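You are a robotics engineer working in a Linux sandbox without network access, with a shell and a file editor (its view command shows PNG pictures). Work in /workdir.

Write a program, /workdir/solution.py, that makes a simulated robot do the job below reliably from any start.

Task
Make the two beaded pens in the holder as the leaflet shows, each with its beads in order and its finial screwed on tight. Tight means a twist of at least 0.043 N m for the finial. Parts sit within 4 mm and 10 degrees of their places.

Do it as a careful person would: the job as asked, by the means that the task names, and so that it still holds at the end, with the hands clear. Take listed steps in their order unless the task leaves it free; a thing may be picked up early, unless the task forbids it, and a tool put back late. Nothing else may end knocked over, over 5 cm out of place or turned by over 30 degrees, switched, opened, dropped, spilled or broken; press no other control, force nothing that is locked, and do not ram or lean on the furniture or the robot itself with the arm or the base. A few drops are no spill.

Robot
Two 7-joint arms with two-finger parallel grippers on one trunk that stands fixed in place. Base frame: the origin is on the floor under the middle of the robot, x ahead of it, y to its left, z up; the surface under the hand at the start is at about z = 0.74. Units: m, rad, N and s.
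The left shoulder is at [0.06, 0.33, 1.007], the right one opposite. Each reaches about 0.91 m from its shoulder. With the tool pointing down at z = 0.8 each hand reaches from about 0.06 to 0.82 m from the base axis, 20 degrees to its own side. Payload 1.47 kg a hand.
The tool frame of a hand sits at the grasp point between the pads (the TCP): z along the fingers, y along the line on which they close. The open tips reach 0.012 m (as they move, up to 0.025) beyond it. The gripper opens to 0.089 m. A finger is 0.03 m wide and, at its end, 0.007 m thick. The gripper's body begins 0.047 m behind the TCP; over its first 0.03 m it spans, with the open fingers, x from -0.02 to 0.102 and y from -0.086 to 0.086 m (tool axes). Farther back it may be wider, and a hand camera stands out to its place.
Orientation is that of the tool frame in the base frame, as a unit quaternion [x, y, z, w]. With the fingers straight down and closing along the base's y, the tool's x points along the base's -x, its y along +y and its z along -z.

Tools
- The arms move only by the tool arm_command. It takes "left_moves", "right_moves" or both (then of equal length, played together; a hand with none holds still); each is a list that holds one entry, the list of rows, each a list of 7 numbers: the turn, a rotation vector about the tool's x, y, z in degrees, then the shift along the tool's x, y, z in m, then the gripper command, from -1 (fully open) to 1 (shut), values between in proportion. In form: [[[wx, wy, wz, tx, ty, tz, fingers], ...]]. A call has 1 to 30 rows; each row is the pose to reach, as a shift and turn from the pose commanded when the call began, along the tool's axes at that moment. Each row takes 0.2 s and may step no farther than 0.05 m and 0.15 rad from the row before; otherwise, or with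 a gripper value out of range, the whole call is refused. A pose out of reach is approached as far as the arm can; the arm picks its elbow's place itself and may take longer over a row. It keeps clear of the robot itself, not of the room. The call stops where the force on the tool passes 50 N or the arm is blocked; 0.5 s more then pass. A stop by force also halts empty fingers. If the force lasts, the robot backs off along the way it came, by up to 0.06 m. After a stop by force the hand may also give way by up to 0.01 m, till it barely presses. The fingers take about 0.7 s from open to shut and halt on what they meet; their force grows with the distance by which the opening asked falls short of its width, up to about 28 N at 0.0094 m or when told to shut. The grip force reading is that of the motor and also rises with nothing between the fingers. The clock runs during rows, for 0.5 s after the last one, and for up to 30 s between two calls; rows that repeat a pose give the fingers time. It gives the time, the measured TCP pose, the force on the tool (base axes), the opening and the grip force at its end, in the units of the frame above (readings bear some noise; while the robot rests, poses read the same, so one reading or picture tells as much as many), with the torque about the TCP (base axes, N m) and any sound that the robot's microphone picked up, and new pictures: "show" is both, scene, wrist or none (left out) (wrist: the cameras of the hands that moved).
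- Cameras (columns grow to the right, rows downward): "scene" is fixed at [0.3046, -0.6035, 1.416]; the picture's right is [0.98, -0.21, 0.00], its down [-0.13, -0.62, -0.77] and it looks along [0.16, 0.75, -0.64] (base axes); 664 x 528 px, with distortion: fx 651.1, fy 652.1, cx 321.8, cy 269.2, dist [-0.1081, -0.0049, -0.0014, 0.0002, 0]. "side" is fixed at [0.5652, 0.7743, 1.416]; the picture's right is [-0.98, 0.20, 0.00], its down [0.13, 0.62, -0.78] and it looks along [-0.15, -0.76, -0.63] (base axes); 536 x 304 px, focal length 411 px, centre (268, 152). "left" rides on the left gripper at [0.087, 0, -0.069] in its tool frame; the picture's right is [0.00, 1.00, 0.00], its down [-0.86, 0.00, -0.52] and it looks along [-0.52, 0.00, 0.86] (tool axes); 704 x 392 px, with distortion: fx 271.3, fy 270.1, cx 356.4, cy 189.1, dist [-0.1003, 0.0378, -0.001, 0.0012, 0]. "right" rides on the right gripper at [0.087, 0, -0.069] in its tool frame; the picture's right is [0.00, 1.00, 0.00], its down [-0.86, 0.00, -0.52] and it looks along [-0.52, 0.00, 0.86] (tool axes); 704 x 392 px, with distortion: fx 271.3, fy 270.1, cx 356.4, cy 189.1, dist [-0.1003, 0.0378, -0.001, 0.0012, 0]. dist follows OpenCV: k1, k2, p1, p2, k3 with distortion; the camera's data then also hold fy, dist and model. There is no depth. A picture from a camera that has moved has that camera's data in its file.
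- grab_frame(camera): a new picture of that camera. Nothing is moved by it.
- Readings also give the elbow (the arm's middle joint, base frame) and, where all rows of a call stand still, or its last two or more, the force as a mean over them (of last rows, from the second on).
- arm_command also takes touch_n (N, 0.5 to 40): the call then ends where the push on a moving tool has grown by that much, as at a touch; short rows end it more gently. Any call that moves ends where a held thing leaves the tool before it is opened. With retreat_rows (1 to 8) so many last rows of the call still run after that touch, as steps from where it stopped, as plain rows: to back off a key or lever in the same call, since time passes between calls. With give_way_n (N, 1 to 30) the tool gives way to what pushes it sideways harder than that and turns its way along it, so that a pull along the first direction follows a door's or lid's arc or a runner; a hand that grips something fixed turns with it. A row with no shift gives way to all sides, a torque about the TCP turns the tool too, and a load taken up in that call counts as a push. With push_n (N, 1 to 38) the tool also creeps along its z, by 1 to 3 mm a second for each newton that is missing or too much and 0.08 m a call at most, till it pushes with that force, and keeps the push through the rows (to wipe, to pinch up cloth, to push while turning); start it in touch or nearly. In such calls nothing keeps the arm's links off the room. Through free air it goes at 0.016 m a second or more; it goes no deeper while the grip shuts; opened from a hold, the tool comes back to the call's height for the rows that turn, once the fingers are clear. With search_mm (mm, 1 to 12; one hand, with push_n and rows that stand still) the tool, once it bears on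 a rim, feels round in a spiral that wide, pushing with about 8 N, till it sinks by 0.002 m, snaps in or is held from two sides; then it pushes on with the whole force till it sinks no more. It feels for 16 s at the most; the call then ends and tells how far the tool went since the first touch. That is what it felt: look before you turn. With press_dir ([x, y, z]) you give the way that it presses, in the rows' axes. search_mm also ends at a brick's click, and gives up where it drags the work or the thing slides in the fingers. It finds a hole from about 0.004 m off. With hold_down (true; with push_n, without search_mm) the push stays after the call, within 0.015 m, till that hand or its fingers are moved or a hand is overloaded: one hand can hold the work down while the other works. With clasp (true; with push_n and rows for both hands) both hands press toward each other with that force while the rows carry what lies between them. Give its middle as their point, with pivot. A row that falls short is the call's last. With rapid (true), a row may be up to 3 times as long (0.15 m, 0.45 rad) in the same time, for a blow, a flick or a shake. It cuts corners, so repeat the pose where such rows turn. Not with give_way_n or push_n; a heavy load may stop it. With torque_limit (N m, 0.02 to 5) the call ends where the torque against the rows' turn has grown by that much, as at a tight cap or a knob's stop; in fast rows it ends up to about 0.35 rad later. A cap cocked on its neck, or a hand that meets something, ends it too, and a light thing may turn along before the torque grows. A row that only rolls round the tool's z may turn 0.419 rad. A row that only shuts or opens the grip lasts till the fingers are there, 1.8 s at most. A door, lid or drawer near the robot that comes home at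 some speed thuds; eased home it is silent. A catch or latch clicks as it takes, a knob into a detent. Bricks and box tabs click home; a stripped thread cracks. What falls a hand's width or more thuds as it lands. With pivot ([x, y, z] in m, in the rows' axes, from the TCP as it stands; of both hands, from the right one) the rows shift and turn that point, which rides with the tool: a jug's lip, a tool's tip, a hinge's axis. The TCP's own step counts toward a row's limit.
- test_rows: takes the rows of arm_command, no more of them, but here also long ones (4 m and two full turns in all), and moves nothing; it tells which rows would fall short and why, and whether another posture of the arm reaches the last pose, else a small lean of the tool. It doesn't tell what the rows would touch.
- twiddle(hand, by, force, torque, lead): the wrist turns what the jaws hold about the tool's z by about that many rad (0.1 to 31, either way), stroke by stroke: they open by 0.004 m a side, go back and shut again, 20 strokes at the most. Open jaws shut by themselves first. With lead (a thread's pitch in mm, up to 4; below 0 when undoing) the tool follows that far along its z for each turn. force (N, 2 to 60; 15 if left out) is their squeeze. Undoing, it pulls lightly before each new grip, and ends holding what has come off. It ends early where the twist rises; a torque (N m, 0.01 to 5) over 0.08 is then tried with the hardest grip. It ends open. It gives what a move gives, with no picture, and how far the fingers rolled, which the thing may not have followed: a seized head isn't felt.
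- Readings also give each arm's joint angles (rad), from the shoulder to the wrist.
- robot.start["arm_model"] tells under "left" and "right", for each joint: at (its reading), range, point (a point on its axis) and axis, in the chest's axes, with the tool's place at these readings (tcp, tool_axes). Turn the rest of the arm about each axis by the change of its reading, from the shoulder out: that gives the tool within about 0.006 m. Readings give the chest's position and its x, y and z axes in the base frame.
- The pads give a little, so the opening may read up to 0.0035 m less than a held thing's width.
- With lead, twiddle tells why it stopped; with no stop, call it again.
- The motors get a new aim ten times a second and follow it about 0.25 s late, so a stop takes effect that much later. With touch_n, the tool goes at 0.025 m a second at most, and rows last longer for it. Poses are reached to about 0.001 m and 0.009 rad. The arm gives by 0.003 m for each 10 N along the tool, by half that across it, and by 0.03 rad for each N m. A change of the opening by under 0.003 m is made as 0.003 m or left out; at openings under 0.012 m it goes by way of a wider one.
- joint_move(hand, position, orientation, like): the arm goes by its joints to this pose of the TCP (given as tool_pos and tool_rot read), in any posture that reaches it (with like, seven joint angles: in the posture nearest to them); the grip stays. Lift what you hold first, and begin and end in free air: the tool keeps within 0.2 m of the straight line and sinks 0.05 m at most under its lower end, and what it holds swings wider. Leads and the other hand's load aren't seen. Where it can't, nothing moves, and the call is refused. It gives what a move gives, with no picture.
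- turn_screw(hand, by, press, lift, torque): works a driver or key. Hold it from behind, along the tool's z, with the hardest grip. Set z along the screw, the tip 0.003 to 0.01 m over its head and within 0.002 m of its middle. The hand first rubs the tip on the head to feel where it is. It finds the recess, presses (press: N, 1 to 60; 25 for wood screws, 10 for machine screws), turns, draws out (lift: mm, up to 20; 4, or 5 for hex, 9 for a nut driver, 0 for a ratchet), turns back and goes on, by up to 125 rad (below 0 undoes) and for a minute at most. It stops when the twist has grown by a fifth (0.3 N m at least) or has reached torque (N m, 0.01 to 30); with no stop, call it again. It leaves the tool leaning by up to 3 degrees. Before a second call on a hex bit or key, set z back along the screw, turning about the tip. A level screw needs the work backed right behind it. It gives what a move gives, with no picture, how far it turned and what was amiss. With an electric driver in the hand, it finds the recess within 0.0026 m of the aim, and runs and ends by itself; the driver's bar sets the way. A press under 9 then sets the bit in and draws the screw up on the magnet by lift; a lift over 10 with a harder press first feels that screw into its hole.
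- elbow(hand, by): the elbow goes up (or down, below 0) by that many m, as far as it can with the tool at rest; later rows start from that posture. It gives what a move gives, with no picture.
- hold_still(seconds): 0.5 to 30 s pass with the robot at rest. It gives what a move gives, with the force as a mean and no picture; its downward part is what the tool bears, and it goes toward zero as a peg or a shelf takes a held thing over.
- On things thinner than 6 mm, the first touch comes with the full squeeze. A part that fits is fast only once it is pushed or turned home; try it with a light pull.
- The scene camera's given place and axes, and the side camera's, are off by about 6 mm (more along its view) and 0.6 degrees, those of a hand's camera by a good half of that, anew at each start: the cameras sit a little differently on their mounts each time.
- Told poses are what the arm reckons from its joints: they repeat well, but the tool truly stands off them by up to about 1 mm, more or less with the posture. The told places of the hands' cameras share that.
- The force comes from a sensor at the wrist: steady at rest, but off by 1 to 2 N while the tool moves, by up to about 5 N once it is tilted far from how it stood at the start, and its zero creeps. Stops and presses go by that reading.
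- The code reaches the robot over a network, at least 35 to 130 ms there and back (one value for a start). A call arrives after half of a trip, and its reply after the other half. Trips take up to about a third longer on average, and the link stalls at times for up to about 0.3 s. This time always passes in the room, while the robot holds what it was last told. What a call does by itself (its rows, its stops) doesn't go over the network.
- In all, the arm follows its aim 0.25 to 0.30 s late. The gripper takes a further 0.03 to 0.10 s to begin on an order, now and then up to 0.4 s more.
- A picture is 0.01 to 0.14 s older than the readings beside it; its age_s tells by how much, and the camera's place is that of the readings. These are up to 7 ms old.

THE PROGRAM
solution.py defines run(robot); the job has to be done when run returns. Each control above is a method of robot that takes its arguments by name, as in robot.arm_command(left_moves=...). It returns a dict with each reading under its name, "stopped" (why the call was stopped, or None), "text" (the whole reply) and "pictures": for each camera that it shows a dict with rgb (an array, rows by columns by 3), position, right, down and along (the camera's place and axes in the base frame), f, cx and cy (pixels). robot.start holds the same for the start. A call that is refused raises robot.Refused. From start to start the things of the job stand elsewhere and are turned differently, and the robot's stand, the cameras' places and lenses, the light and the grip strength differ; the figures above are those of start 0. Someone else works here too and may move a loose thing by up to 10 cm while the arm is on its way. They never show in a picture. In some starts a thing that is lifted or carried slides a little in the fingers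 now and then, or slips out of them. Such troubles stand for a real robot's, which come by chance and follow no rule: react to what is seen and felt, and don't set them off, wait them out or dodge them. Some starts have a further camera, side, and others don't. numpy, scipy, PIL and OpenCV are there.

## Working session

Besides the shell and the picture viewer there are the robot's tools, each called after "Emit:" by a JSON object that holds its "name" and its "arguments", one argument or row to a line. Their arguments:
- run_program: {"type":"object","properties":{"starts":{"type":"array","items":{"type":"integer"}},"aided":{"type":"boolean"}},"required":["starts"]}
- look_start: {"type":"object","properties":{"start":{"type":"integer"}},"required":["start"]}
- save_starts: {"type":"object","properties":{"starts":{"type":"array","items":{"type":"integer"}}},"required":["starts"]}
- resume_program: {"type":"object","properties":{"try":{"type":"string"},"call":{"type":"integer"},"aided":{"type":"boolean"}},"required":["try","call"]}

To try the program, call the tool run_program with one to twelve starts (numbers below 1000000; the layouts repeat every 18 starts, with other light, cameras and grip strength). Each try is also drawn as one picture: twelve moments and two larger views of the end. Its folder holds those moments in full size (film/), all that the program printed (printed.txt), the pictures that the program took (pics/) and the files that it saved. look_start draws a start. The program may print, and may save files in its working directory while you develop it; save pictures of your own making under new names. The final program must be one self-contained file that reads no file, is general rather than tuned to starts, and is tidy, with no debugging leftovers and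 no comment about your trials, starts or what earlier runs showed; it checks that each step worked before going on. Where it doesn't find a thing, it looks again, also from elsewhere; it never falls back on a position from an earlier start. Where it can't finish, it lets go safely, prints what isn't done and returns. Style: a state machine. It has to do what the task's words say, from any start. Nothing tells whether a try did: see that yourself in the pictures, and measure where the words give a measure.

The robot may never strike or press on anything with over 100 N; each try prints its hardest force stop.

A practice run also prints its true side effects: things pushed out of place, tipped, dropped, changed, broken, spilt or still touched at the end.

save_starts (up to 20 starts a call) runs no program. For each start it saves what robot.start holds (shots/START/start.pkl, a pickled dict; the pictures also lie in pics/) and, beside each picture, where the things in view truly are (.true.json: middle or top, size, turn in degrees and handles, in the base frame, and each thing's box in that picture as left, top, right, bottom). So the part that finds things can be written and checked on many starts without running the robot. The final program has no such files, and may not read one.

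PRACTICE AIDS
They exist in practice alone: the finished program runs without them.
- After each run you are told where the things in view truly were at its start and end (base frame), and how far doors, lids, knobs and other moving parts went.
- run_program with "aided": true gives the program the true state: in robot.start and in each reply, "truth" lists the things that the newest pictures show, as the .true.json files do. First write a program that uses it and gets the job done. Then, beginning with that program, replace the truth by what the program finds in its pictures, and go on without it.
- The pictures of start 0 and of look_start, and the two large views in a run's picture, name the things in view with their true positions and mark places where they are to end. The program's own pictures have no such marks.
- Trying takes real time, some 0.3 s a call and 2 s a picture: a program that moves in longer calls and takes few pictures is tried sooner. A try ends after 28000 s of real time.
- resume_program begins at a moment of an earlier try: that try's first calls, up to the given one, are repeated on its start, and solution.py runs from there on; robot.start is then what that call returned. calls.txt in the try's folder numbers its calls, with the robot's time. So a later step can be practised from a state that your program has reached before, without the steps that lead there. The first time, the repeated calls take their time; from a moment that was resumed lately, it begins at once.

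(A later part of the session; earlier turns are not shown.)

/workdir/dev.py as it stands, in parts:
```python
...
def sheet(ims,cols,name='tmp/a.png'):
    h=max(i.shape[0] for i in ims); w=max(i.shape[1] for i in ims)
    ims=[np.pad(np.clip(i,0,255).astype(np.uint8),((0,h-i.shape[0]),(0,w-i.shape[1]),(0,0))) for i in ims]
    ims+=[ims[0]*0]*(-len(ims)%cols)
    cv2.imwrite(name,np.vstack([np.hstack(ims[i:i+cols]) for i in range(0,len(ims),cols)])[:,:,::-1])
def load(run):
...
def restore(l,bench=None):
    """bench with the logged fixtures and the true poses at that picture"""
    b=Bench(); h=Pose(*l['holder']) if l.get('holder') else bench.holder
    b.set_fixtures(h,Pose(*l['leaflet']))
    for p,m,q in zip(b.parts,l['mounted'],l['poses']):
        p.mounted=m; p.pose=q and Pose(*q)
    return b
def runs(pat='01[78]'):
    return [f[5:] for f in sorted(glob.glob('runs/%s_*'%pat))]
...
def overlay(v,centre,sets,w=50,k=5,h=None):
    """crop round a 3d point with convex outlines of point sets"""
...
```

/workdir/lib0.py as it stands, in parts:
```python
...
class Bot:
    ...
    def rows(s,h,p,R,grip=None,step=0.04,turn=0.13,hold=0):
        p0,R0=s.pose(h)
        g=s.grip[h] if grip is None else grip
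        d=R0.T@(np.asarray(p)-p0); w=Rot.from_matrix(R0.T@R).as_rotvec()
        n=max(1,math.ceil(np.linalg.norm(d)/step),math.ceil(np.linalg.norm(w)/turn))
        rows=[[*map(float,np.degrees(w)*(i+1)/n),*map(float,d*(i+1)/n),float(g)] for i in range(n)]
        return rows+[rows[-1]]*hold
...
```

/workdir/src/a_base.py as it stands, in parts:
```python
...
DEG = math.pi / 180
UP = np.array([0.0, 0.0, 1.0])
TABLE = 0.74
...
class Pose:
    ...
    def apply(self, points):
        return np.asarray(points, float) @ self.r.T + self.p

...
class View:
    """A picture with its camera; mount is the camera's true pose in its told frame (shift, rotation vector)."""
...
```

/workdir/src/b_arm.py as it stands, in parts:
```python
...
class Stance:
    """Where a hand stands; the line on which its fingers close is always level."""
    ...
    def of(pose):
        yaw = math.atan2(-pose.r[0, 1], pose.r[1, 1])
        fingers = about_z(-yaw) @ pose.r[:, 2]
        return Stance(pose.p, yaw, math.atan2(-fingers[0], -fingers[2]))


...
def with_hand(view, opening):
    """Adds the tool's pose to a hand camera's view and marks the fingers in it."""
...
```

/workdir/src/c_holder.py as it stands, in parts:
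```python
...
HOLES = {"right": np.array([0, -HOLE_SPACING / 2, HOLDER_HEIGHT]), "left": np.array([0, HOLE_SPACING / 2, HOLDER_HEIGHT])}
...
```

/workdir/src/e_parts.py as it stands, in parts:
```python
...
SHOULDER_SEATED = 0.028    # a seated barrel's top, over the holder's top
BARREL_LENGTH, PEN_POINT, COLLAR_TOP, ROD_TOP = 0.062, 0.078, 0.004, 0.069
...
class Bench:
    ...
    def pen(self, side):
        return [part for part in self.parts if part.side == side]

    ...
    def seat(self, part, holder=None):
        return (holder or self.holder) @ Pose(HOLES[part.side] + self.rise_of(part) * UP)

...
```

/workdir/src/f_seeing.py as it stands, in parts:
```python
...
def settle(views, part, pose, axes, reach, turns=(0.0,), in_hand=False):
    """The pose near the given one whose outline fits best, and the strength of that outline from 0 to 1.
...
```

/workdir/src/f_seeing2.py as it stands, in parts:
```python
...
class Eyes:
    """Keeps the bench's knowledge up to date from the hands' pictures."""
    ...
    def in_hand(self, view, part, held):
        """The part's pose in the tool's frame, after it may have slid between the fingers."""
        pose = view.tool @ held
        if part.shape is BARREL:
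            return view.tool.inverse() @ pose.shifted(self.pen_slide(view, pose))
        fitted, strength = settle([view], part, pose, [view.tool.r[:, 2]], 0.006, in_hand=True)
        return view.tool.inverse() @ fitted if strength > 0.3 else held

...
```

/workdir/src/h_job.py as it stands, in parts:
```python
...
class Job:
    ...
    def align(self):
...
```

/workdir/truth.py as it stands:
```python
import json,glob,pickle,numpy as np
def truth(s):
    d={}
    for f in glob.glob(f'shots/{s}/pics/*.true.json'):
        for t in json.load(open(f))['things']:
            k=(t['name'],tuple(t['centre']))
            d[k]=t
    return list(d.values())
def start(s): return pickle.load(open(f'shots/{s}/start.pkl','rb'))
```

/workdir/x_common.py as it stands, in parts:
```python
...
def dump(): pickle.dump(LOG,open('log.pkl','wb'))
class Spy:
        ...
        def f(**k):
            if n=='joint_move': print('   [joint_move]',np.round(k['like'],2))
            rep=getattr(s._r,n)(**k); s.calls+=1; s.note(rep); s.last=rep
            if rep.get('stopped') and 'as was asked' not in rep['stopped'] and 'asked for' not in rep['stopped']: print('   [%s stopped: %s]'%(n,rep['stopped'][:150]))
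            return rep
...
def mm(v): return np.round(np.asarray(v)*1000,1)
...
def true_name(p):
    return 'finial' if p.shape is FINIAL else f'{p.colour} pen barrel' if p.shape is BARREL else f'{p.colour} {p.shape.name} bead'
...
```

Emit:
{"name": "run_program", "arguments": {
  "starts": [65,66,67,68,69,70,71,72,73,74,75,76],
  "aided": true
}}

```text
start 65: the program ran to its end; ended at 903 s after 376 calls; force stops 0; side effects: none; picture: runs/026_start65/film.png
truly, at the start (base frame, m): pink pen barrel middle [0.578, 0.047, 0.745], turned -58.0 degrees; red round bead middle [0.444, 0.086, 0.747], turned -144.0 degrees; white disc bead middle [0.709, -0.405, 0.744], turned 176.0 degrees; orange hexagon bead middle [0.604, 0.207, 0.747], turned 158.0 degrees; pink disc bead middle [0.549, -0.058, 0.744], turned 138.0 degrees; yellow cube bead middle [0.749, -0.204, 0.747], turned -14.0 degrees; teal pen barrel middle [0.638, -0.314, 0.745], turned 121.0 degrees; green cube bead middle [0.715, 0.048, 0.747], turned 76.0 degrees; black disc bead middle [0.56, -0.166, 0.744], turned 68.0 degrees; blue round bead middle [0.658, 0.017, 0.747], turned -35.0 degrees; teal disc bead middle [0.782, -0.342, 0.744], turned -113.0 degrees; purple hexagon bead middle [0.495, -0.145, 0.747], turned 80.0 degrees; finial middle [0.571, -0.112, 0.748], turned 90.0 degrees; finial middle [0.539, -0.212, 0.748], turned 158.0 degrees
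truly, at the end (base frame, m): pink pen barrel middle [0.625, -0.11, 0.82], turned 87.0 degrees; red round bead middle [0.624, -0.109, 0.835], turned 160.0 degrees; white disc bead middle [0.624, -0.109, 0.846], turned 152.0 degrees; orange hexagon bead middle [0.625, -0.109, 0.857], turned 85.0 degrees; pink disc bead middle [0.624, -0.109, 0.869], turned 118.0 degrees; yellow cube bead middle [0.624, -0.109, 0.88], turned -46.0 degrees; teal pen barrel middle [0.625, -0.19, 0.82], turned 87.0 degrees; green cube bead middle [0.624, -0.189, 0.835], turned 50.0 degrees; black disc bead middle [0.625, -0.19, 0.846], turned 43.0 degrees; blue round bead middle [0.625, -0.189, 0.857], turned -42.0 degrees; teal disc bead middle [0.625, -0.189, 0.868], turned -107.0 degrees; purple hexagon bead middle [0.625, -0.189, 0.879], turned 37.0 degrees; finial middle [0.625, -0.19, 0.895], turned 58.0 degrees; finial middle [0.625, -0.109, 0.895], turned -174.0 degrees
slid finialR [-0.0. -2.3]|miss 0 finialR not take on the rod|slid finialR [-0.0. -2.3]|miss 1 finialR not take on the rod|slid finialR [-0.0. -2.3]|Both pens are made.

start 66: the program ran to its end; ended at 878 s after 347 calls; force stops 0; side effects: none; picture: runs/026_start66/film.png
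truly, at the start (base frame, m): pink pen barrel middle [0.376, 0.143, 0.745], turned -76.0 degrees; red round bead middle [0.644, 0.058, 0.747], turned -105.0 degrees; white disc bead middle [0.649, -0.069, 0.744], turned 31.0 degrees; orange hexagon bead middle [0.488, 0.259, 0.747], turned 143.0 degrees; pink disc bead middle [0.586, -0.053, 0.744], turned 18.0 degrees; yellow cube bead middle [0.643, -0.226, 0.747], turned -134.0 degrees; teal pen barrel middle [0.468, -0.189, 0.745], turned 93.0 degrees; green cube bead middle [0.589, -0.014, 0.747], turned 88.0 degrees; black disc bead middle [0.36, -0.198, 0.744], turned 49.0 degrees; blue round bead middle [0.594, -0.104, 0.747], turned -85.0 degrees; teal disc bead middle [0.659, 0.012, 0.744], turned -79.0 degrees; purple hexagon bead middle [0.602, 0.237, 0.747], turned -110.0 degrees; finial middle [0.373, 0.32, 0.748], turned -126.0 degrees; finial middle [0.35, -0.081, 0.748], turned 110.0 degrees
truly, at the end (base frame, m): pink pen barrel middle [0.525, 0.04, 0.82], turned -3.0 degrees; red round bead middle [0.525, 0.041, 0.835], turned -79.0 degrees; white disc bead middle [0.525, 0.041, 0.846], turned -2.0 degrees; orange hexagon bead middle [0.525, 0.041, 0.857], turned 148.0 degrees; pink disc bead middle [0.525, 0.041, 0.869], turned 3.0 degrees; yellow cube bead middle [0.525, 0.041, 0.88], turned -135.0 degrees; teal pen barrel middle [0.525, -0.04, 0.82], turned -2.0 degrees; green cube bead middle [0.524, -0.04, 0.835], turned -139.0 degrees; black disc bead middle [0.524, -0.039, 0.846], turned 105.0 degrees; blue round bead middle [0.524, -0.039, 0.857], turned -100.0 degrees; teal disc bead middle [0.524, -0.039, 0.868], turned -56.0 degrees; purple hexagon bead middle [0.524, -0.039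, 0.879], turned -93.0 degrees; finial middle [0.524, -0.039, 0.895], turned -129.0 degrees; finial middle [0.525, 0.04, 0.895], turned 165.0 degrees
weak purple hexagonR 0.34|mv pink barrelL [ 2. -4.] 0.65 pick|mv pink barrelL [-2. 4.] 0.65 locate|mv pink barrelL [ 1. -4.] 0.65 pick|miss 0 finialL not take on the rod|miss 1 finialL not take on the rod|Both pens are made.

start 67: the program ran to its end; ended at 941 s after 378 calls; force stops 0; side effects: none; picture: runs/026_start67/film.png
truly, at the start (base frame, m): pink pen barrel middle [0.632, 0.058, 0.745], turned -121.0 degrees; red round bead middle [0.695, -0.063, 0.747], turned 156.0 degrees; white disc bead middle [0.681, -0.332, 0.744], turned -24.0 degrees; orange hexagon bead middle [0.522, 0.004, 0.747], turned -44.0 degrees; pink disc bead middle [0.783, -0.351, 0.744], turned 47.0 degrees; yellow cube bead middle [0.465, -0.282, 0.747], turned 100.0 degrees; teal pen barrel middle [0.536, -0.329, 0.745], turned 102.0 degrees; green cube bead middle [0.682, 0.19, 0.747], turned -59.0 degrees; black disc bead middle [0.709, -0.22, 0.744], turned -134.0 degrees; blue round bead middle [0.619, 0.152, 0.747], turned 68.0 degrees; teal disc bead middle [0.713, -0.433, 0.744], turned 54.0 degrees; purple hexagon bead middle [0.424, -0.157, 0.747], turned 95.0 degrees; finial middle [0.587, -0.289, 0.748], turned -127.0 degrees; finial middle [0.626, -0.076, 0.748], turned -22.0 degrees
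truly, at the end (base frame, m): pink pen barrel middle [0.575, -0.11, 0.82], turned -92.0 degrees; red round bead middle [0.574, -0.109, 0.835], turned 111.0 degrees; white disc bead middle [0.575, -0.109, 0.846], turned -22.0 degrees; orange hexagon bead middle [0.574, -0.109, 0.857], turned -92.0 degrees; pink disc bead middle [0.574, -0.109, 0.869], turned 79.0 degrees; yellow cube bead middle [0.574, -0.109, 0.88], turned 133.0 degrees; teal pen barrel middle [0.575, -0.19, 0.82], turned 86.0 degrees; green cube bead middle [0.574, -0.19, 0.835], turned -139.0 degrees; black disc bead middle [0.574, -0.19, 0.846], turned -156.0 degrees; blue round bead middle [0.575, -0.19, 0.857], turned 16.0 degrees; teal disc bead middle [0.575, -0.19, 0.868], turned 63.0 degrees; purple hexagon bead middle [0.575, -0.19, 0.879], turned 85.0 degrees; finial middle [0.574, -0.109, 0.895], turned -158.0 degrees; finial middle [0.575, -0.19, 0.895], turned -55.0 degrees
gone finialR locate|[arm_command stopped: stopped in row 1 (right hand): the held thing left the tool; the commanded pos|pink discL, pick: the right hand did not arrive (stopped in row 1 (right hand): the held thing left |mv pink discL [ 8. 22.] 0.85 locate|Both pens are made.

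start 68: the program ran to its end; ended at 849 s after 330 calls; force stops 0; side effects: none; picture: runs/026_start68/film.png
truly, at the start (base frame, m): pink pen barrel middle [0.471, 0.254, 0.745], turned -91.0 degrees; red round bead middle [0.637, 0.265, 0.747], turned -83.0 degrees; white disc bead middle [0.453, 0.099, 0.744], turned -177.0 degrees; orange hexagon bead middle [0.585, -0.028, 0.747], turned 138.0 degrees; pink disc bead middle [0.336, 0.048, 0.744], turned 128.0 degrees; yellow cube bead middle [0.628, -0.029, 0.747], turned 37.0 degrees; teal pen barrel middle [0.489, -0.095, 0.745], turned 121.0 degrees; green cube bead middle [0.568, 0.231, 0.747], turned -133.0 degrees; black disc bead middle [0.622, 0.026, 0.744], turned -149.0 degrees; blue round bead middle [0.647, -0.155, 0.747], turned 78.0 degrees; teal disc bead middle [0.599, -0.147, 0.744], turned -24.0 degrees; purple hexagon bead middle [0.574, 0.314, 0.747], turned 19.0 degrees; finial middle [0.582, 0.052, 0.748], turned -151.0 degrees; finial middle [0.532, 0.173, 0.748], turned -147.0 degrees; leaflet middle [0.811, 0.062, 0.873], turned -84.0 degrees
truly, at the end (base frame, m): pink pen barrel middle [0.525, 0.09, 0.82], turned -3.0 degrees; red round bead middle [0.525, 0.09, 0.835], turned -131.0 degrees; white disc bead middle [0.525, 0.09, 0.846], turned 157.0 degrees; orange hexagon bead middle [0.525, 0.09, 0.857], turned 85.0 degrees; pink disc bead middle [0.525, 0.09, 0.869], turned 61.0 degrees; yellow cube bead middle [0.524, 0.09, 0.88], turned 42.0 degrees; teal pen barrel middle [0.525, 0.01, 0.82], turned -2.0 degrees; green cube bead middle [0.526, 0.009, 0.835], turned -137.0 degrees; black disc bead middle [0.526, 0.009, 0.846], turned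 -125.0 degrees; blue round bead middle [0.525, 0.009, 0.857], turned 56.0 degrees; teal disc bead middle [0.525, 0.009, 0.868], turned -43.0 degrees; purple hexagon bead middle [0.526, 0.009, 0.879], turned 27.0 degrees; finial middle [0.526, 0.01, 0.895], turned 155.0 degrees; finial middle [0.525, 0.09, 0.895], turned -90.0 degrees
slid teal barrelR [1.7 0. 2.9]|Both pens are made.

start 69: the program ran to its end; ended at 845 s after 334 calls; force stops 0; side effects: none; picture: runs/026_start69/film.png
truly, at the start (base frame, m): pink pen barrel middle [0.571, 0.22, 0.745], turned -65.0 degrees; red round bead middle [0.317, 0.1, 0.747], turned -179.0 degrees; white disc bead middle [0.432, 0.046, 0.744], turned -93.0 degrees; orange hexagon bead middle [0.672, 0.055, 0.747], turned 177.0 degrees; pink disc bead middle [0.674, -0.204, 0.744], turned -92.0 degrees; yellow cube bead middle [0.337, -0.267, 0.747], turned -108.0 degrees; teal pen barrel middle [0.355, -0.133, 0.745], turned 102.0 degrees; green cube bead middle [0.691, 0.198, 0.747], turned -146.0 degrees; black disc bead middle [0.619, -0.247, 0.744], turned 153.0 degrees; blue round bead middle [0.651, 0.257, 0.747], turned 82.0 degrees; teal disc bead middle [0.591, -0.02, 0.744], turned 129.0 degrees; purple hexagon bead middle [0.31, 0.136, 0.747], turned 25.0 degrees; finial middle [0.569, 0.104, 0.748], turned -64.0 degrees; finial middle [0.438, -0.081, 0.748], turned 119.0 degrees
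truly, at the end (base frame, m): pink pen barrel middle [0.525, 0.04, 0.82], turned -3.0 degrees; red round bead middle [0.524, 0.04, 0.835], turned -111.0 degrees; white disc bead middle [0.524, 0.04, 0.846], turned -147.0 degrees; orange hexagon bead middle [0.524, 0.04, 0.857], turned -92.0 degrees; pink disc bead middle [0.524, 0.04, 0.869], turned -107.0 degrees; yellow cube bead middle [0.524, 0.041, 0.88], turned -132.0 degrees; teal pen barrel middle [0.525, -0.04, 0.82], turned -3.0 degrees; green cube bead middle [0.524, -0.04, 0.835], turned -139.0 degrees; black disc bead middle [0.524, -0.04, 0.846], turned 133.0 degrees; blue round bead middle [0.524, -0.04, 0.857], turned 63.0 degrees; teal disc bead middle [0.524, -0.04, 0.868], turned 156.0 degrees; purple hexagon bead middle [0.525, -0.04, 0.879], turned -32.0 degrees; finial middle [0.525, -0.04, 0.895], turned 23.0 degrees; finial middle [0.525, 0.04, 0.895], turned 146.0 degrees
Both pens are made.

start 70: the program ran to its end; ended at 942 s after 385 calls; force stops 0; side effects: none; picture: runs/026_start70/film.png
truly, at the start (base frame, m): pink pen barrel middle [0.472, 0.104, 0.745], turned -73.0 degrees; red round bead middle [0.474, 0.002, 0.747], turned 102.0 degrees; white disc bead middle [0.401, -0.159, 0.744], turned -51.0 degrees; orange hexagon bead middle [0.588, 0.04, 0.747], turned 69.0 degrees; pink disc bead middle [0.525, -0.282, 0.744], turned 99.0 degrees; yellow cube bead middle [0.414, -0.242, 0.747], turned 140.0 degrees; teal pen barrel middle [0.531, -0.387, 0.745], turned 85.0 degrees; green cube bead middle [0.593, -0.075, 0.747], turned 5.0 degrees; black disc bead middle [0.459, -0.188, 0.744], turned 67.0 degrees; blue round bead middle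 [0.652, -0.147, 0.747], turned -12.0 degrees; teal disc bead middle [0.682, -0.073, 0.744], turned -39.0 degrees; purple hexagon bead middle [0.685, 0.186, 0.747], turned -112.0 degrees; finial middle [0.383, -0.027, 0.748], turned 118.0 degrees; finial middle [0.602, -0.356, 0.748], turned -144.0 degrees
truly, at the end (base frame, m): pink pen barrel middle [0.525, -0.11, 0.82], turned -3.0 degrees; red round bead middle [0.525, -0.111, 0.835], turned 51.0 degrees; white disc bead middle [0.525, -0.11, 0.846], turned -85.0 degrees; orange hexagon bead middle [0.525, -0.111, 0.857], turned 27.0 degrees; pink disc bead middle [0.525, -0.11, 0.869], turned 52.0 degrees; yellow cube bead middle [0.525, -0.11, 0.88], turned 43.0 degrees; teal pen barrel middle [0.525, -0.19, 0.82], turned -4.0 degrees; green cube bead middle [0.525, -0.19, 0.835], turned -41.0 degrees; black disc bead middle [0.525, -0.191, 0.846], turned 75.0 degrees; blue round bead middle [0.525, -0.19, 0.857], turned -15.0 degrees; teal disc bead middle [0.525, -0.19, 0.868], turned -179.0 degrees; purple hexagon bead middle [0.525, -0.19, 0.879], turned -139.0 degrees; finial middle [0.525, -0.19, 0.895], turned 67.0 degrees; finial middle [0.525, -0.11, 0.895], turned -148.0 degrees
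miss 0 finialR not take on the rod|miss 1 finialR not take on the rod|miss 2 finialR not take on the rod|miss 3 finialR not take on the rod|miss 4 finialR not take on the rod|Both pens are made.

start 71: the program ran to its end; ended at 875 s after 346 calls; force stops 0; side effects: none; picture: runs/026_start71/film.png
truly, at the start (base frame, m): pink pen barrel middle [0.634, 0.212, 0.745], turned -84.0 degrees; red round bead middle [0.557, 0.138, 0.747], turned -94.0 degrees; white disc bead middle [0.633, -0.267, 0.744], turned 114.0 degrees; orange hexagon bead middle [0.679, 0.158, 0.747], turned -91.0 degrees; pink disc bead middle [0.522, -0.075, 0.744], turned 78.0 degrees; yellow cube bead middle [0.748, -0.401, 0.747], turned -93.0 degrees; teal pen barrel middle [0.55, -0.214, 0.745], turned 78.0 degrees; green cube bead middle [0.433, 0.169, 0.747], turned -76.0 degrees; black disc bead middle [0.562, 0.06, 0.744], turned 106.0 degrees; blue round bead middle [0.456, 0.006, 0.747], turned 81.0 degrees; teal disc bead middle [0.746, -0.217, 0.744], turned -11.0 degrees; purple hexagon bead middle [0.751, -0.054, 0.747], turned -157.0 degrees; finial middle [0.751, 0.096, 0.748], turned 78.0 degrees; finial middle [0.613, -0.176, 0.748], turned -91.0 degrees
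truly, at the end (base frame, m): pink pen barrel middle [0.625, 0.04, 0.82], turned -94.0 degrees; red round bead middle [0.625, 0.039, 0.835], turned -89.0 degrees; white disc bead middle [0.625, 0.039, 0.846], turned 106.0 degrees; orange hexagon bead middle [0.625, 0.039, 0.857], turned -100.0 degrees; pink disc bead middle [0.625, 0.039, 0.869], turned 8.0 degrees; yellow cube bead middle [0.625, 0.04, 0.88], turned -55.0 degrees; teal pen barrel middle [0.625, -0.04, 0.82], turned 87.0 degrees; green cube bead middle [0.625, -0.04, 0.835], turned -138.0 degrees; black disc bead middle [0.625, -0.04, 0.846], turned 148.0 degrees; blue round bead middle [0.626, -0.04, 0.857], turned 33.0 degrees; teal disc bead middle [0.626, -0.04, 0.868], turned 8.0 degrees; purple hexagon bead middle [0.626, -0.04, 0.879], turned -93.0 degrees; finial middle [0.625, 0.04, 0.895], turned 90.0 degrees; finial middle [0.625, -0.04, 0.895], turned -110.0 degrees
Both pens are made.

start 72: the program ran to its end; ended at 854 s after 321 calls; force stops 0; side effects: none; picture: runs/026_start72/film.png
truly, at the start (base frame, m): pink pen barrel middle [0.42, 0.194, 0.745], turned -129.0 degrees; red round bead middle [0.463, 0.089, 0.747], turned 17.0 degrees; white disc bead middle [0.617, -0.055, 0.744], turned 9.0 degrees; orange hexagon bead middle [0.476, 0.327, 0.747], turned -93.0 degrees; pink disc bead middle [0.424, -0.124, 0.744], turned 143.0 degrees; yellow cube bead middle [0.696, -0.148, 0.747], turned 20.0 degrees; teal pen barrel middle [0.533, -0.096, 0.745], turned 65.0 degrees; green cube bead middle [0.427, 0.009, 0.747], turned 23.0 degrees; black disc bead middle [0.62, -0.012, 0.744], turned 34.0 degrees; blue round bead middle [0.546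, 0.196, 0.747], turned 90.0 degrees; teal disc bead middle [0.361, 0.082, 0.744], turned -134.0 degrees; purple hexagon bead middle [0.377, 0.036, 0.747], turned -165.0 degrees; finial middle [0.5, 0.187, 0.748], turned 13.0 degrees; finial middle [0.658, -0.033, 0.748], turned -125.0 degrees; leaflet middle [0.802, 0.167, 0.873], turned -85.0 degrees
truly, at the end (base frame, m): pink pen barrel middle [0.525, 0.09, 0.82], turned -4.0 degrees; red round bead middle [0.525, 0.09, 0.835], turned 54.0 degrees; white disc bead middle [0.525, 0.09, 0.846], turned -23.0 degrees; orange hexagon bead middle [0.525, 0.09, 0.857], turned -95.0 degrees; pink disc bead middle [0.525, 0.09, 0.869], turned -174.0 degrees; yellow cube bead middle [0.524, 0.09, 0.88], turned 42.0 degrees; teal pen barrel middle [0.525, 0.01, 0.82], turned -3.0 degrees; green cube bead middle [0.525, 0.01, 0.835], turned 131.0 degrees; black disc bead middle [0.525, 0.01, 0.846], turned 88.0 degrees; blue round bead middle [0.525, 0.01, 0.857], turned 123.0 degrees; teal disc bead middle [0.525, 0.01, 0.868], turned -94.0 degrees; purple hexagon bead middle [0.525, 0.01, 0.879], turned -154.0 degrees; finial middle [0.525, 0.01, 0.895], turned 39.0 degrees; finial middle [0.525, 0.09, 0.895], turned -82.0 degrees
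Both pens are made.

start 73: the program ran to its end; ended at 988 s after 407 calls; force stops 0; side effects: none; picture: runs/026_start73/film.png
truly, at the start (base frame, m): pink pen barrel middle [0.584, 0.16, 0.745], turned -63.0 degrees; red round bead middle [0.694, -0.146, 0.747], turned -58.0 degrees; white disc bead middle [0.38, -0.005, 0.744], turned -42.0 degrees; orange hexagon bead middle [0.633, 0.052, 0.747], turned 42.0 degrees; pink disc bead middle [0.583, -0.167, 0.744], turned -121.0 degrees; yellow cube bead middle [0.476, -0.147, 0.747], turned 3.0 degrees; teal pen barrel middle [0.513, -0.246, 0.745], turned 109.0 degrees; green cube bead middle [0.469, 0.215, 0.747], turned -150.0 degrees; black disc bead middle [0.661, -0.057, 0.744], turned 127.0 degrees; blue round bead middle [0.681, 0.231, 0.747], turned 119.0 degrees; teal disc bead middle [0.617, -0.239, 0.744], turned -74.0 degrees; purple hexagon bead middle [0.464, 0.095, 0.747], turned 153.0 degrees; finial middle [0.517, 0.081, 0.748], turned -89.0 degrees; finial middle [0.585, -0.074, 0.748], turned -83.0 degrees
truly, at the end (base frame, m): pink pen barrel middle [0.525, -0.01, 0.82], turned -93.0 degrees; red round bead middle [0.524, -0.01, 0.835], turned 12.0 degrees; white disc bead middle [0.524, -0.01, 0.846], turned -96.0 degrees; orange hexagon bead middle [0.524, -0.01, 0.857], turned 86.0 degrees; pink disc bead middle [0.524, -0.01, 0.869], turned -129.0 degrees; yellow cube bead middle [0.525, -0.01, 0.88], turned 41.0 degrees; teal pen barrel middle [0.525, -0.09, 0.82], turned -4.0 degrees; green cube bead middle [0.525, -0.09, 0.835], turned -139.0 degrees; black disc bead middle [0.525, -0.09, 0.846], turned 61.0 degrees; blue round bead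 middle [0.525, -0.09, 0.857], turned 99.0 degrees; teal disc bead middle [0.525, -0.09, 0.868], turned -94.0 degrees; purple hexagon bead middle [0.525, -0.09, 0.879], turned 86.0 degrees; finial middle [0.525, -0.01, 0.895], turned -153.0 degrees; finial middle [0.525, -0.09, 0.895], turned -115.0 degrees
slid red roundL [-0. -0. -3.]|miss 0 red roundL not go onto the rod|slid red roundL [-0. 0. -3.]|red roundL, verify: it is not in its place|mv red roundL [-97. 41.] 0.62 search|mv red roundL [-1. 5.] 0.88 locate|miss 0 red roundL not go onto the rod|miss 1 red roundL not go onto the rod|Both pens are made.

start 74: the program ran to its end; ended at 827 s after 302 calls; force stops 0; side effects: none; picture: runs/026_start74/film.png
truly, at the start (base frame, m): pink pen barrel middle [0.47, 0.107, 0.745], turned -93.0 degrees; red round bead middle [0.613, -0.146, 0.747], turned 24.0 degrees; white disc bead middle [0.525, 0.023, 0.744], turned -54.0 degrees; orange hexagon bead middle [0.529, 0.116, 0.747], turned -71.0 degrees; pink disc bead middle [0.462, -0.348, 0.744], turned 7.0 degrees; yellow cube bead middle [0.343, -0.049, 0.747], turned -28.0 degrees; teal pen barrel middle [0.597, -0.309, 0.745], turned 52.0 degrees; green cube bead middle [0.549, 0.163, 0.747], turned -121.0 degrees; black disc bead middle [0.652, -0.022, 0.744], turned 44.0 degrees; blue round bead middle [0.372, -0.194, 0.747], turned 32.0 degrees; teal disc bead middle [0.432, -0.145, 0.744], turned 119.0 degrees; purple hexagon bead middle [0.415, 0.013, 0.747], turned -104.0 degrees; finial middle [0.61, -0.216, 0.748], turned 126.0 degrees; finial middle [0.468, -0.021, 0.748], turned -140.0 degrees
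truly, at the end (base frame, m): pink pen barrel middle [0.525, -0.06, 0.82], turned -3.0 degrees; red round bead middle [0.525, -0.06, 0.835], turned 65.0 degrees; white disc bead middle [0.525, -0.061, 0.846], turned -149.0 degrees; orange hexagon bead middle [0.526, -0.06, 0.857], turned -94.0 degrees; pink disc bead middle [0.525, -0.06, 0.869], turned 22.0 degrees; yellow cube bead middle [0.525, -0.06, 0.88], turned -49.0 degrees; teal pen barrel middle [0.525, -0.14, 0.82], turned -3.0 degrees; green cube bead middle [0.525, -0.14, 0.835], turned -139.0 degrees; black disc bead middle [0.525, -0.14, 0.846], turned -22.0 degrees; blue round bead middle [0.526, -0.141, 0.857], turned 0.0 degrees; teal disc bead middle [0.526, -0.141, 0.868], turned 146.0 degrees; purple hexagon bead middle [0.526, -0.141, 0.879], turned -153.0 degrees; finial middle [0.525, -0.06, 0.895], turned 108.0 degrees; finial middle [0.525, -0.14, 0.895], turned -144.0 degrees
mv green cubeR [-2. 4.] 0.78 locate|mv orange hexagonL [ 2. -4.] 0.89 pick|slid red roundL [-0.0.2.1]|Both pens are made.

start 75: the program ran to its end; ended at 874 s after 321 calls; force stops 0; side effects: none; picture: runs/026_start75/film.png
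truly, at the start (base frame, m): pink pen barrel middle [0.456, 0.124, 0.745], turned -93.0 degrees; red round bead middle [0.324, 0.049, 0.747], turned 179.0 degrees; white disc bead middle [0.398, -0.052, 0.744], turned -55.0 degrees; orange hexagon bead middle [0.614, 0.026, 0.747], turned 42.0 degrees; pink disc bead middle [0.571, -0.115, 0.744], turned -102.0 degrees; yellow cube bead middle [0.587, -0.207, 0.747], turned 26.0 degrees; teal pen barrel middle [0.42, -0.197, 0.745], turned 120.0 degrees; green cube bead middle [0.626, -0.047, 0.747], turned 126.0 degrees; black disc bead middle [0.573, 0.098, 0.744], turned 71.0 degrees; blue round bead middle [0.69, 0.015, 0.747], turned 122.0 degrees; teal disc bead middle [0.693, -0.036, 0.744], turned 15.0 degrees; purple hexagon bead middle [0.452, -0.041, 0.747], turned 76.0 degrees; finial middle [0.622, -0.092, 0.748], turned -101.0 degrees; finial middle [0.565, 0.047, 0.748], turned 99.0 degrees
truly, at the end (base frame, m): pink pen barrel middle [0.525, -0.01, 0.82], turned -3.0 degrees; red round bead middle [0.525, -0.01, 0.835], turned 121.0 degrees; white disc bead middle [0.525, -0.01, 0.846], turned -15.0 degrees; orange hexagon bead middle [0.524, -0.01, 0.857], turned 27.0 degrees; pink disc bead middle [0.525, -0.01, 0.869], turned -120.0 degrees; yellow cube bead middle [0.524, -0.01, 0.88], turned 42.0 degrees; teal pen barrel middle [0.525, -0.09, 0.82], turned -3.0 degrees; green cube bead middle [0.525, -0.089, 0.835], turned 132.0 degrees; black disc bead middle [0.525, -0.089, 0.846], turned 94.0 degrees; blue round bead middle [0.525, -0.089, 0.857], turned -92.0 degrees; teal disc bead middle [0.525, -0.089, 0.868], turned -154.0 degrees; purple hexagon bead middle [0.525, -0.089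, 0.879], turned -91.0 degrees; finial middle [0.525, -0.089, 0.895], turned -134.0 degrees; finial middle [0.525, -0.009, 0.895], turned -173.0 degrees
Both pens are made.

start 76: the program ran to its end; ended at 903 s after 343 calls; force stops 0; side effects: none; picture: runs/026_start76/film.png
truly, at the start (base frame, m): pink pen barrel middle [0.438, 0.105, 0.745], turned -104.0 degrees; red round bead middle [0.48, 0.215, 0.747], turned -177.0 degrees; white disc bead middle [0.532, -0.316, 0.744], turned -17.0 degrees; orange hexagon bead middle [0.595, 0.13, 0.747], turned 174.0 degrees; pink disc bead middle [0.784, -0.321, 0.744], turned -4.0 degrees; yellow cube bead middle [0.423, -0.167, 0.747], turned -120.0 degrees; teal pen barrel middle [0.6, -0.248, 0.745], turned 94.0 degrees; green cube bead middle [0.474, 0.001, 0.747], turned -125.0 degrees; black disc bead middle [0.533, -0.37, 0.744], turned 105.0 degrees; blue round bead middle [0.662, -0.203, 0.747], turned -137.0 degrees; teal disc bead middle [0.684, -0.123, 0.744], turned 81.0 degrees; purple hexagon bead middle [0.618, 0.2, 0.747], turned 128.0 degrees; finial middle [0.648, -0.096, 0.748], turned -5.0 degrees; finial middle [0.72, -0.053, 0.748], turned -144.0 degrees
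truly, at the end (base frame, m): pink pen barrel middle [0.575, -0.01, 0.82], turned 86.0 degrees; red round bead middle [0.576, -0.01, 0.835], turned -166.0 degrees; white disc bead middle [0.575, -0.01, 0.846], turned -22.0 degrees; pink disc bead middle [0.575, -0.011, 0.869], turned -8.0 degrees; yellow cube bead middle [0.575, -0.01, 0.88], turned -49.0 degrees; teal pen barrel middle [0.575, -0.09, 0.82], turned -2.0 degrees; green cube bead middle [0.575, -0.091, 0.835], turned 132.0 degrees; black disc bead middle [0.575, -0.091, 0.846], turned 101.0 degrees; blue round bead middle [0.575, -0.091, 0.857], turned -156.0 degrees; teal disc bead middle [0.575, -0.09, 0.868], turned 81.0 degrees; finial middle [0.575, -0.01, 0.895], turned -38.0 degrees; finial middle [0.575, -0.09, 0.895], turned -175.0 degrees
gone pink barrelL pick|gone pink barrelL pick|mv finialR [-71. -41.] 0.58 locate|mv finialL [71. 44.] 0.65 locate|mv finialR [71. 43.] 0.67 pick|pink discL, pick: the fingers stand at 0.0 mm|mv finialL [-71. -45.] 0.72 locate|Both pens are made.
```

```bash
cd /workdir && cat > t40.py <<'EOF'
from dev import *
L=load('026_start73')
ims=[]
for i,l in enumerate(L):
    if l['part']==3 and l['tag'] in('align','verify'):
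        b=restore(l); part=b.parts[3]; v=l['view']; seat=b.seat(part).p
        t=[t for t in l['truth'] if t['name']==true_name(part)]; pen=[t for t in l['truth'] if t['name']=='pink pen barrel']
        top=b.holder.apply(HOLES['left']+(SHOULDER_SEATED+ROD_TOP)*UP); sets=[(np.array([top,top-0.069*UP]),(255,255,0))]
        if l['held']:
            held=Pose(*l['held']); f=v.tool@Eyes(b).in_hand(v,part,held); sets.append((f.apply(part.shape.points),(0,255,0)))
        print(i,l['tag'],l['arm'],'bead',t and (t[0]['centre'],t[0]['tilt']),'est',mm(f.p),'pen',pen and (pen[0]['centre'],pen[0]['tilt'],pen[0]['yaw']),'seat',mm(seat),round(Stance.of(v.tool).yaw/DEG),mm(l['opening']))
        ims.append(overlay(v,top,sets,100,3,170))
sheet(ims[:8],4)
EOF
python t40.py; grep -A12 "thread red" runs/026_start73/out.txt | head -20 | cut -c1-120
```

```text
36 align right bead ([0.521, -0.01, 0.919], 0) est [523.4  -9.4 921.3] pen ([0.525, -0.01, 0.82], 0, -91.0) seat [525.1  -9.6 835.1] 180 15.6
37 align right bead ([0.522, -0.009, 0.919], 0) est [524.4  -8.2 921.4] pen ([0.525, -0.01, 0.82], 0, -91.0) seat [525.1  -9.6 835.1] 180 15.6
38 verify right bead ([0.427, 0.029, 0.748], 89) est [524.4  -8.2 921.4] pen ([0.526, -0.01, 0.82], 1, -90.0) seat [525.1  -9.6 835.1] -180 27.1
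39 verify right bead ([0.427, 0.029, 0.748], 87) est [524.4  -8.2 921.4] pen ([0.526, -0.01, 0.82], 1, -90.0) seat [525.1  -9.6 835.1] -85 32.4
57 align right bead ([0.525, -0.009, 0.918], 180) est [524.3  -8.8 918.3] pen ([0.526, -0.01, 0.82], 1, -90.0) seat [525.1  -9.6 835.1] 180 15.1
58 align right bead ([0.525, -0.009, 0.919], 180) est [524.3  -9.  918.6] pen ([0.526, -0.01, 0.82], 1, -90.0) seat [525.1  -9.6 835.1] 180 15.1
59 align right bead ([0.525, -0.009, 0.918], 180) est [524.3  -8.6 918.2] pen ([0.526, -0.01, 0.82], 1, -90.0) seat [525.1  -9.6 835.1] 179 15.1
60 verify right bead ([0.527, -0.009, 0.835], 179) est [524.3  -8.6 918.2] pen ([0.526, -0.009, 0.82], 1, -90.0) seat [525.1  -9.6 835.1] 180 26.8
# thread red round (left pen) right 267 pic 37 call 140
miss 0 red round (left pen)  not go onto the rod
# align red round (left pen) right 271 pic 37 call 143
slid red round (left pen) [-0.  0. -3.]
# thread red round (left pen) right 272 pic 38 call 145
# verify red round (left pen) right 282 pic 38 call 150
red round (left pen), verify: it is not in its place
# recover red round (left pen) right 286 pic 40 call 153
# choose red round (left pen) right 286 pic 40 call 153
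# search red round (left pen) right 286 pic 40 call 153
moved red round (left pen) [-97.  41.] 0.62 search
# locate red round (left pen) right 290 pic 41 call 155
# inspect red round (left pen) right 294 pic 42 call 157
# pick red round (left pen) right 313 pic 48 call 168
# set_aside red round (left pen) right 324 pic 49 call 174
# choose red round (left pen) right 334 pic 49 call 179
# locate red round (left pen) right 334 pic 49 call 179
--
# thread red round (left pen) right 375 pic 58 call 202
miss 0 red round (left pen)  not go onto the rod
```

View /workdir/tmp/a.png

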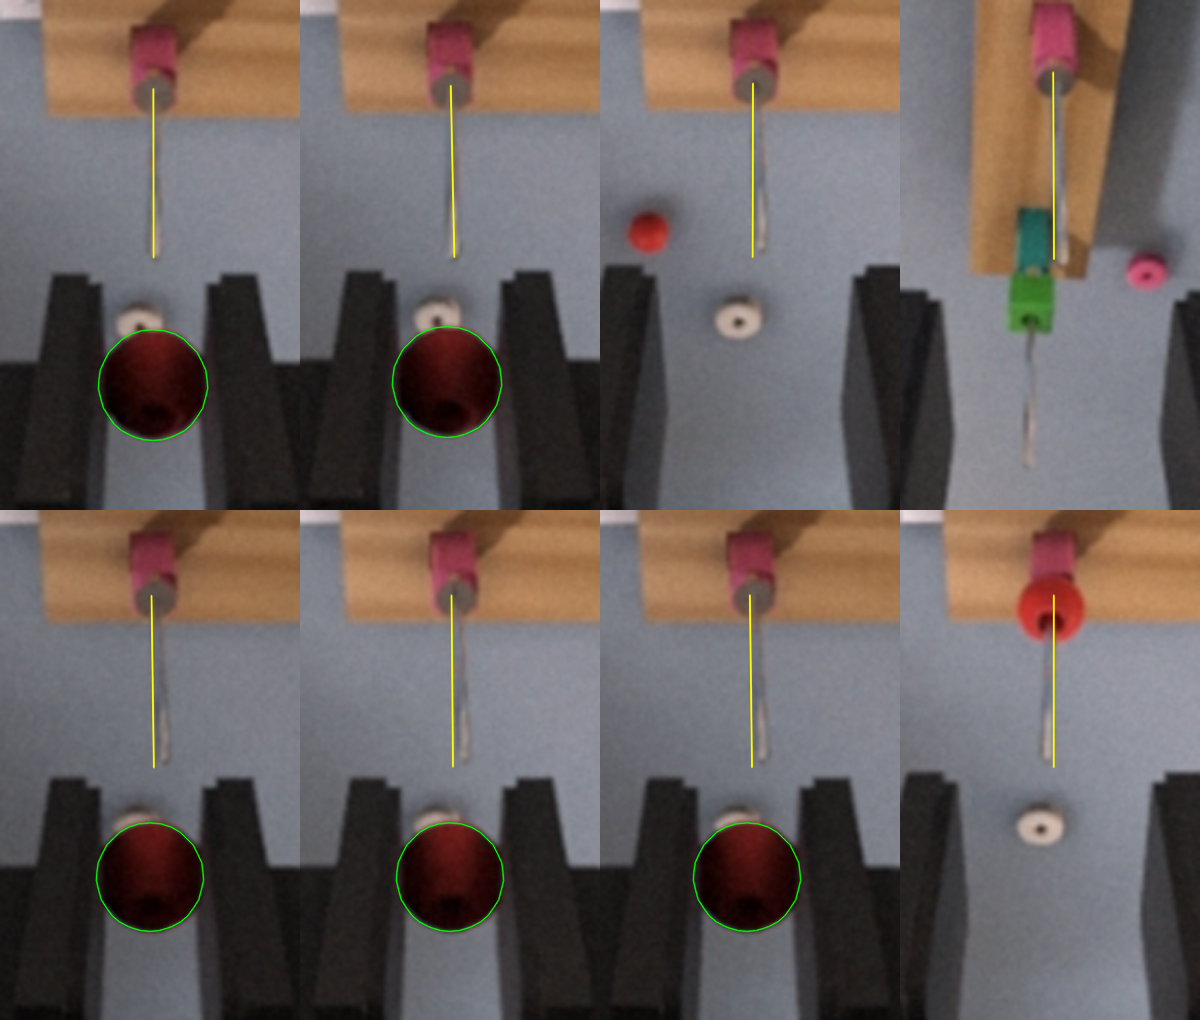

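```bash
cd /workdir && cat > t41.py <<'EOF'
"""cache of align views"""
from dev import *
def lazy(r):
    return pickle.load(open(f'runs/{r}/log.pkl','rb'))
def view_of(l):
    v=View.__new__(View); v.rgb=cv2.imdecode(l['rgb'],1).astype(np.float32); v.told=Pose(*l['told']); v.pose=Pose(*l['pose'])
    v.focal,v.centre,v.dist=l['focal'],l['centre'],l['dist']; v.hidden=np.zeros(v.rgb.shape[:2],np.float32); v.slopes=None
    return with_hand(v,l['opening'])
if __name__=='__main__':
    A=[]
    for r in runs('0[12][0-9]'):
        if int(r[:3])<18 or int(r[:3])==21 or not os.path.exists(f'runs/{r}/log.pkl'): continue
        try: L=lazy(r)
        except Exception as e: continue
        for i,l in enumerate(L):
            if l['tag']=='align' and l['truth']:
                l['run']=r; l['i']=i; l['first']=L[i-1]['tag']=='pick'; l['next']=L[i+1]['tag'] if i+1<len(L) else ''; A.append(l)
    pickle.dump(A,open('tmp/align.pkl','wb')); print(len(A))
EOF
python t41.py; cat > t42.py <<'EOF'
from t41 import *
A=pickle.load(open('tmp/align.pkl','rb')); rows=[]
for l in A:
    if l['part']<2 or not l['first']: continue
    b=restore(l); part=b.parts[l['part']]; v=view_of(l); held=Pose(*l['held']); nom=(v.tool@held).p
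    c=[t for t in l['truth'] if t['name']==true_name(part)]
    if not c: continue
    t=min(c,key=lambda t:np.linalg.norm(t['centre']-nom))
    H=b.holder; true_h=np.array([round(H.p[0]/0.025)*0.025,round(H.p[1]/0.05)*0.05,TABLE])
    e=((t['centre']-true_h)-(nom-H.p))@v.tool.r
    f,st=settle([v],part,v.tool@held,v.tool.r.T[1:],0.006,in_hand=True); s=(f.p-nom)@v.tool.r
    rows.append((l['run'],l['arm'],part.shape.name,*e*1e3,s[1]*1e3,s[2]*1e3,st,t['tilt']))
pickle.dump(rows,open('tmp/rows.pkl','wb'))
for n in ('round','disc','hexagon','cube','finial'):
    R=np.array([r[3:] for r in rows if r[2]==n]); R=R[R[:,5]>0.3]
    print(n,len(R),'mean',R[:,:5].mean(0).round(2),'sd',R[:,:5].std(0).round(2),'corr(ex,s) %.2f corr(ez,s) %.2f'%(np.corrcoef(R[:,0],R[:,4])[0,1],np.corrcoef(R[:,2],R[:,4])[0,1]),'fit',np.polyfit(R[:,4],R[:,0],1).round(2))
    print('   large',[(round(r[0],1),round(r[2],1),round(r[4],1)) for r in R if abs(r[0])>1.7 or abs(r[4]-np.median(R[:,4]))>2])
    print('   tilts',[int(r[6]) for r in R if 3<r[6]<177])
EOF
python t42.py
```

```text
683
round 96 mean [ 0.36 -0.06  0.18 -0.02  0.16] sd [0.82 0.39 0.62 0.31 0.92] corr(ex,s) 0.64 corr(ez,s) 0.47 fit [0.57 0.27]
   large [(np.float64(-1.3), np.float64(-0.6), np.float64(-1.9)), (np.float64(1.7), np.float64(2.1), np.float64(3.0)), (np.float64(1.7), np.float64(-0.9), np.float64(0.8)), (np.float64(1.8), np.float64(-1.9), np.float64(-0.4)), (np.float64(2.3), np.float64(-0.6), np.float64(1.4)), (np.float64(2.5), np.float64(-0.8), np.float64(1.4)), (np.float64(-2.4), np.float64(-0.8), np.float64(-3.0)), (np.float64(2.3), np.float64(0.6), np.float64(2.1))]
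   tilts [25, 4]
disc 187 mean [ 0.29 -0.07  0.16 -0.05  0.2 ] sd [0.74 0.38 0.62 0.32 0.8 ] corr(ex,s) 0.58 corr(ez,s) 0.26 fit [0.53 0.18]
   large [(np.float64(1.8), np.float64(1.0), np.float64(1.6)), (np.float64(2.6), np.float64(0.2), np.float64(2.2)), (np.float64(1.9), np.float64(-0.5), np.float64(1.4)), (np.float64(-2.2), np.float64(1.3), np.float64(-1.3)), (np.float64(0.9), np.float64(-3.0), np.float64(-2.6)), (np.float64(1.8), np.float64(0.3), np.float64(1.6)), (np.float64(-0.2), np.float64(-1.5), np.float64(-1.9)), (np.float64(2.1), np.float64(-1.6), np.float64(0.6)), (np.float64(2.2), np.float64(-2.5), np.float64(-0.6)), (np.float64(-1.9), np.float64(1.4), np.float64(-0.8))]
   tilts []
hexagon 93 mean [ 0.34 -0.05  0.06 -0.04  0.02] sd [0.69 0.36 0.68 0.33 0.84] corr(ex,s) 0.46 corr(ez,s) 0.61 fit [0.38 0.33]
   large [(np.float64(1.7), np.float64(0.4), np.float64(1.1)), (np.float64(0.4), np.float64(-0.8), np.float64(-2.0)), (np.float64(1.9), np.float64(0.0), np.float64(1.7)), (np.float64(2.2), np.float64(-1.8), np.float64(0.1))]
   tilts []
cube 93 mean [ 0.28 -0.07  0.13 -0.44  0.09] sd [0.89 0.36 0.58 1.55 0.99] corr(ex,s) 0.68 corr(ez,s) 0.47 fit [0.61 0.22]
   large [(np.float64(-0.9), np.float64(-0.8), np.float64(-2.1)), (np.float64(-0.3), np.float64(-1.1), np.float64(-2.2)), (np.float64(1.7), np.float64(0.8), np.float64(1.9)), (np.float64(2.1), np.float64(0.2), np.float64(1.8)), (np.float64(-0.6), np.float64(-1.7), np.float64(-3.0)), (np.float64(1.9), np.float64(0.6), np.float64(2.0)), (np.float64(1.7), np.float64(0.5), np.float64(1.9)), (np.float64(2.1), np.float64(0.4), np.float64(1.2)), (np.float64(-1.6), np.float64(-1.2), np.float64(-2.6)), (np.float64(2.5), np.float64(-2.5), np.float64(-0.3)), (np.float64(1.9), np.float64(-1.7), np.float64(0.2))]
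   tilts []
finial 88 mean [ 0.25 -0.04 -0.04 -0.15  0.33] sd [0.78 0.37 0.63 2.17 1.53] corr(ex,s) 0.44 corr(ez,s) 0.13 fit [0.22 0.18]
   large [(np.float64(0.1), np.float64(-0.0), np.float64(3.3)), (np.float64(0.6), np.float64(0.1), np.float64(2.6)), (np.float64(0.9), np.float64(-0.2), np.float64(2.2)), (np.float64(1.5), np.float64(0.7), np.float64(2.6)), (np.float64(-1.7), np.float64(1.1), np.float64(-1.7)), (np.float64(1.5), np.float64(0.2), np.float64(3.2)), (np.float64(0.6), np.float64(0.5), np.float64(4.4)), (np.float64(-0.6), np.float64(0.1), np.float64(3.0)), (np.float64(0.3), np.float64(-0.2), np.float64(3.1)), (np.float64(0.6), np.float64(0.0), np.float64(3.3)), (np.float64(-0.1), np.float64(1.6), np.float64(4.0)), (np.float64(0.2), np.float64(0.4), np.float64(2.4)), (np.float64(-2.1), np.float64(0.6), np.float64(-2.2)), (np.float64(1.3), np.float64(-0.3), np.float64(2.4)), (np.float64(0.6), np.float64(-1.3), np.float64(3.8)), (np.float64(3.1), np.float64(-2.1), np.float64(0.3)), (np.float64(0.5), np.float64(0.4), np.float64(3.9)), (np.float64(0.1), np.float64(-0.1), np.float64(2.8)), (np.float64(0.6), np.float64(-0.1), np.float64(2.9))]
   tilts []
```

```bash
cd /workdir && ls runs/026_start73/ && sed -n '139,152p' runs/026_start73/calls.txt | cut -c1-260; echo; sed -n '204,214p' runs/026_start73/calls.txt | cut -c1-260
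```

```text
calls.txt
film
film.png
log.pkl
out.txt
pics
printed.txt
solution.py
139 267.4 s arm_command
140 267.5 s grab_frame
141 268.3 s arm_command
142 269.9 s arm_command
143 270.7 s arm_command
144 271.7 s arm_command
145 271.7 s grab_frame
146 272.6 s arm_command
147 276.2 s arm_command
148 279.9 s arm_command
149 280.9 s arm_command
150 282.1 s arm_command
151 282.2 s grab_frame
152 285.6 s arm_command

204 377.9 s arm_command
205 378.7 s arm_command
206 379.7 s arm_command
207 379.8 s grab_frame
208 380.6 s arm_command
209 383.3 s arm_command
210 384.1 s arm_command
211 385.1 s arm_command
212 385.1 s grab_frame
213 386.0 s arm_command
214 389.6 s arm_command
```

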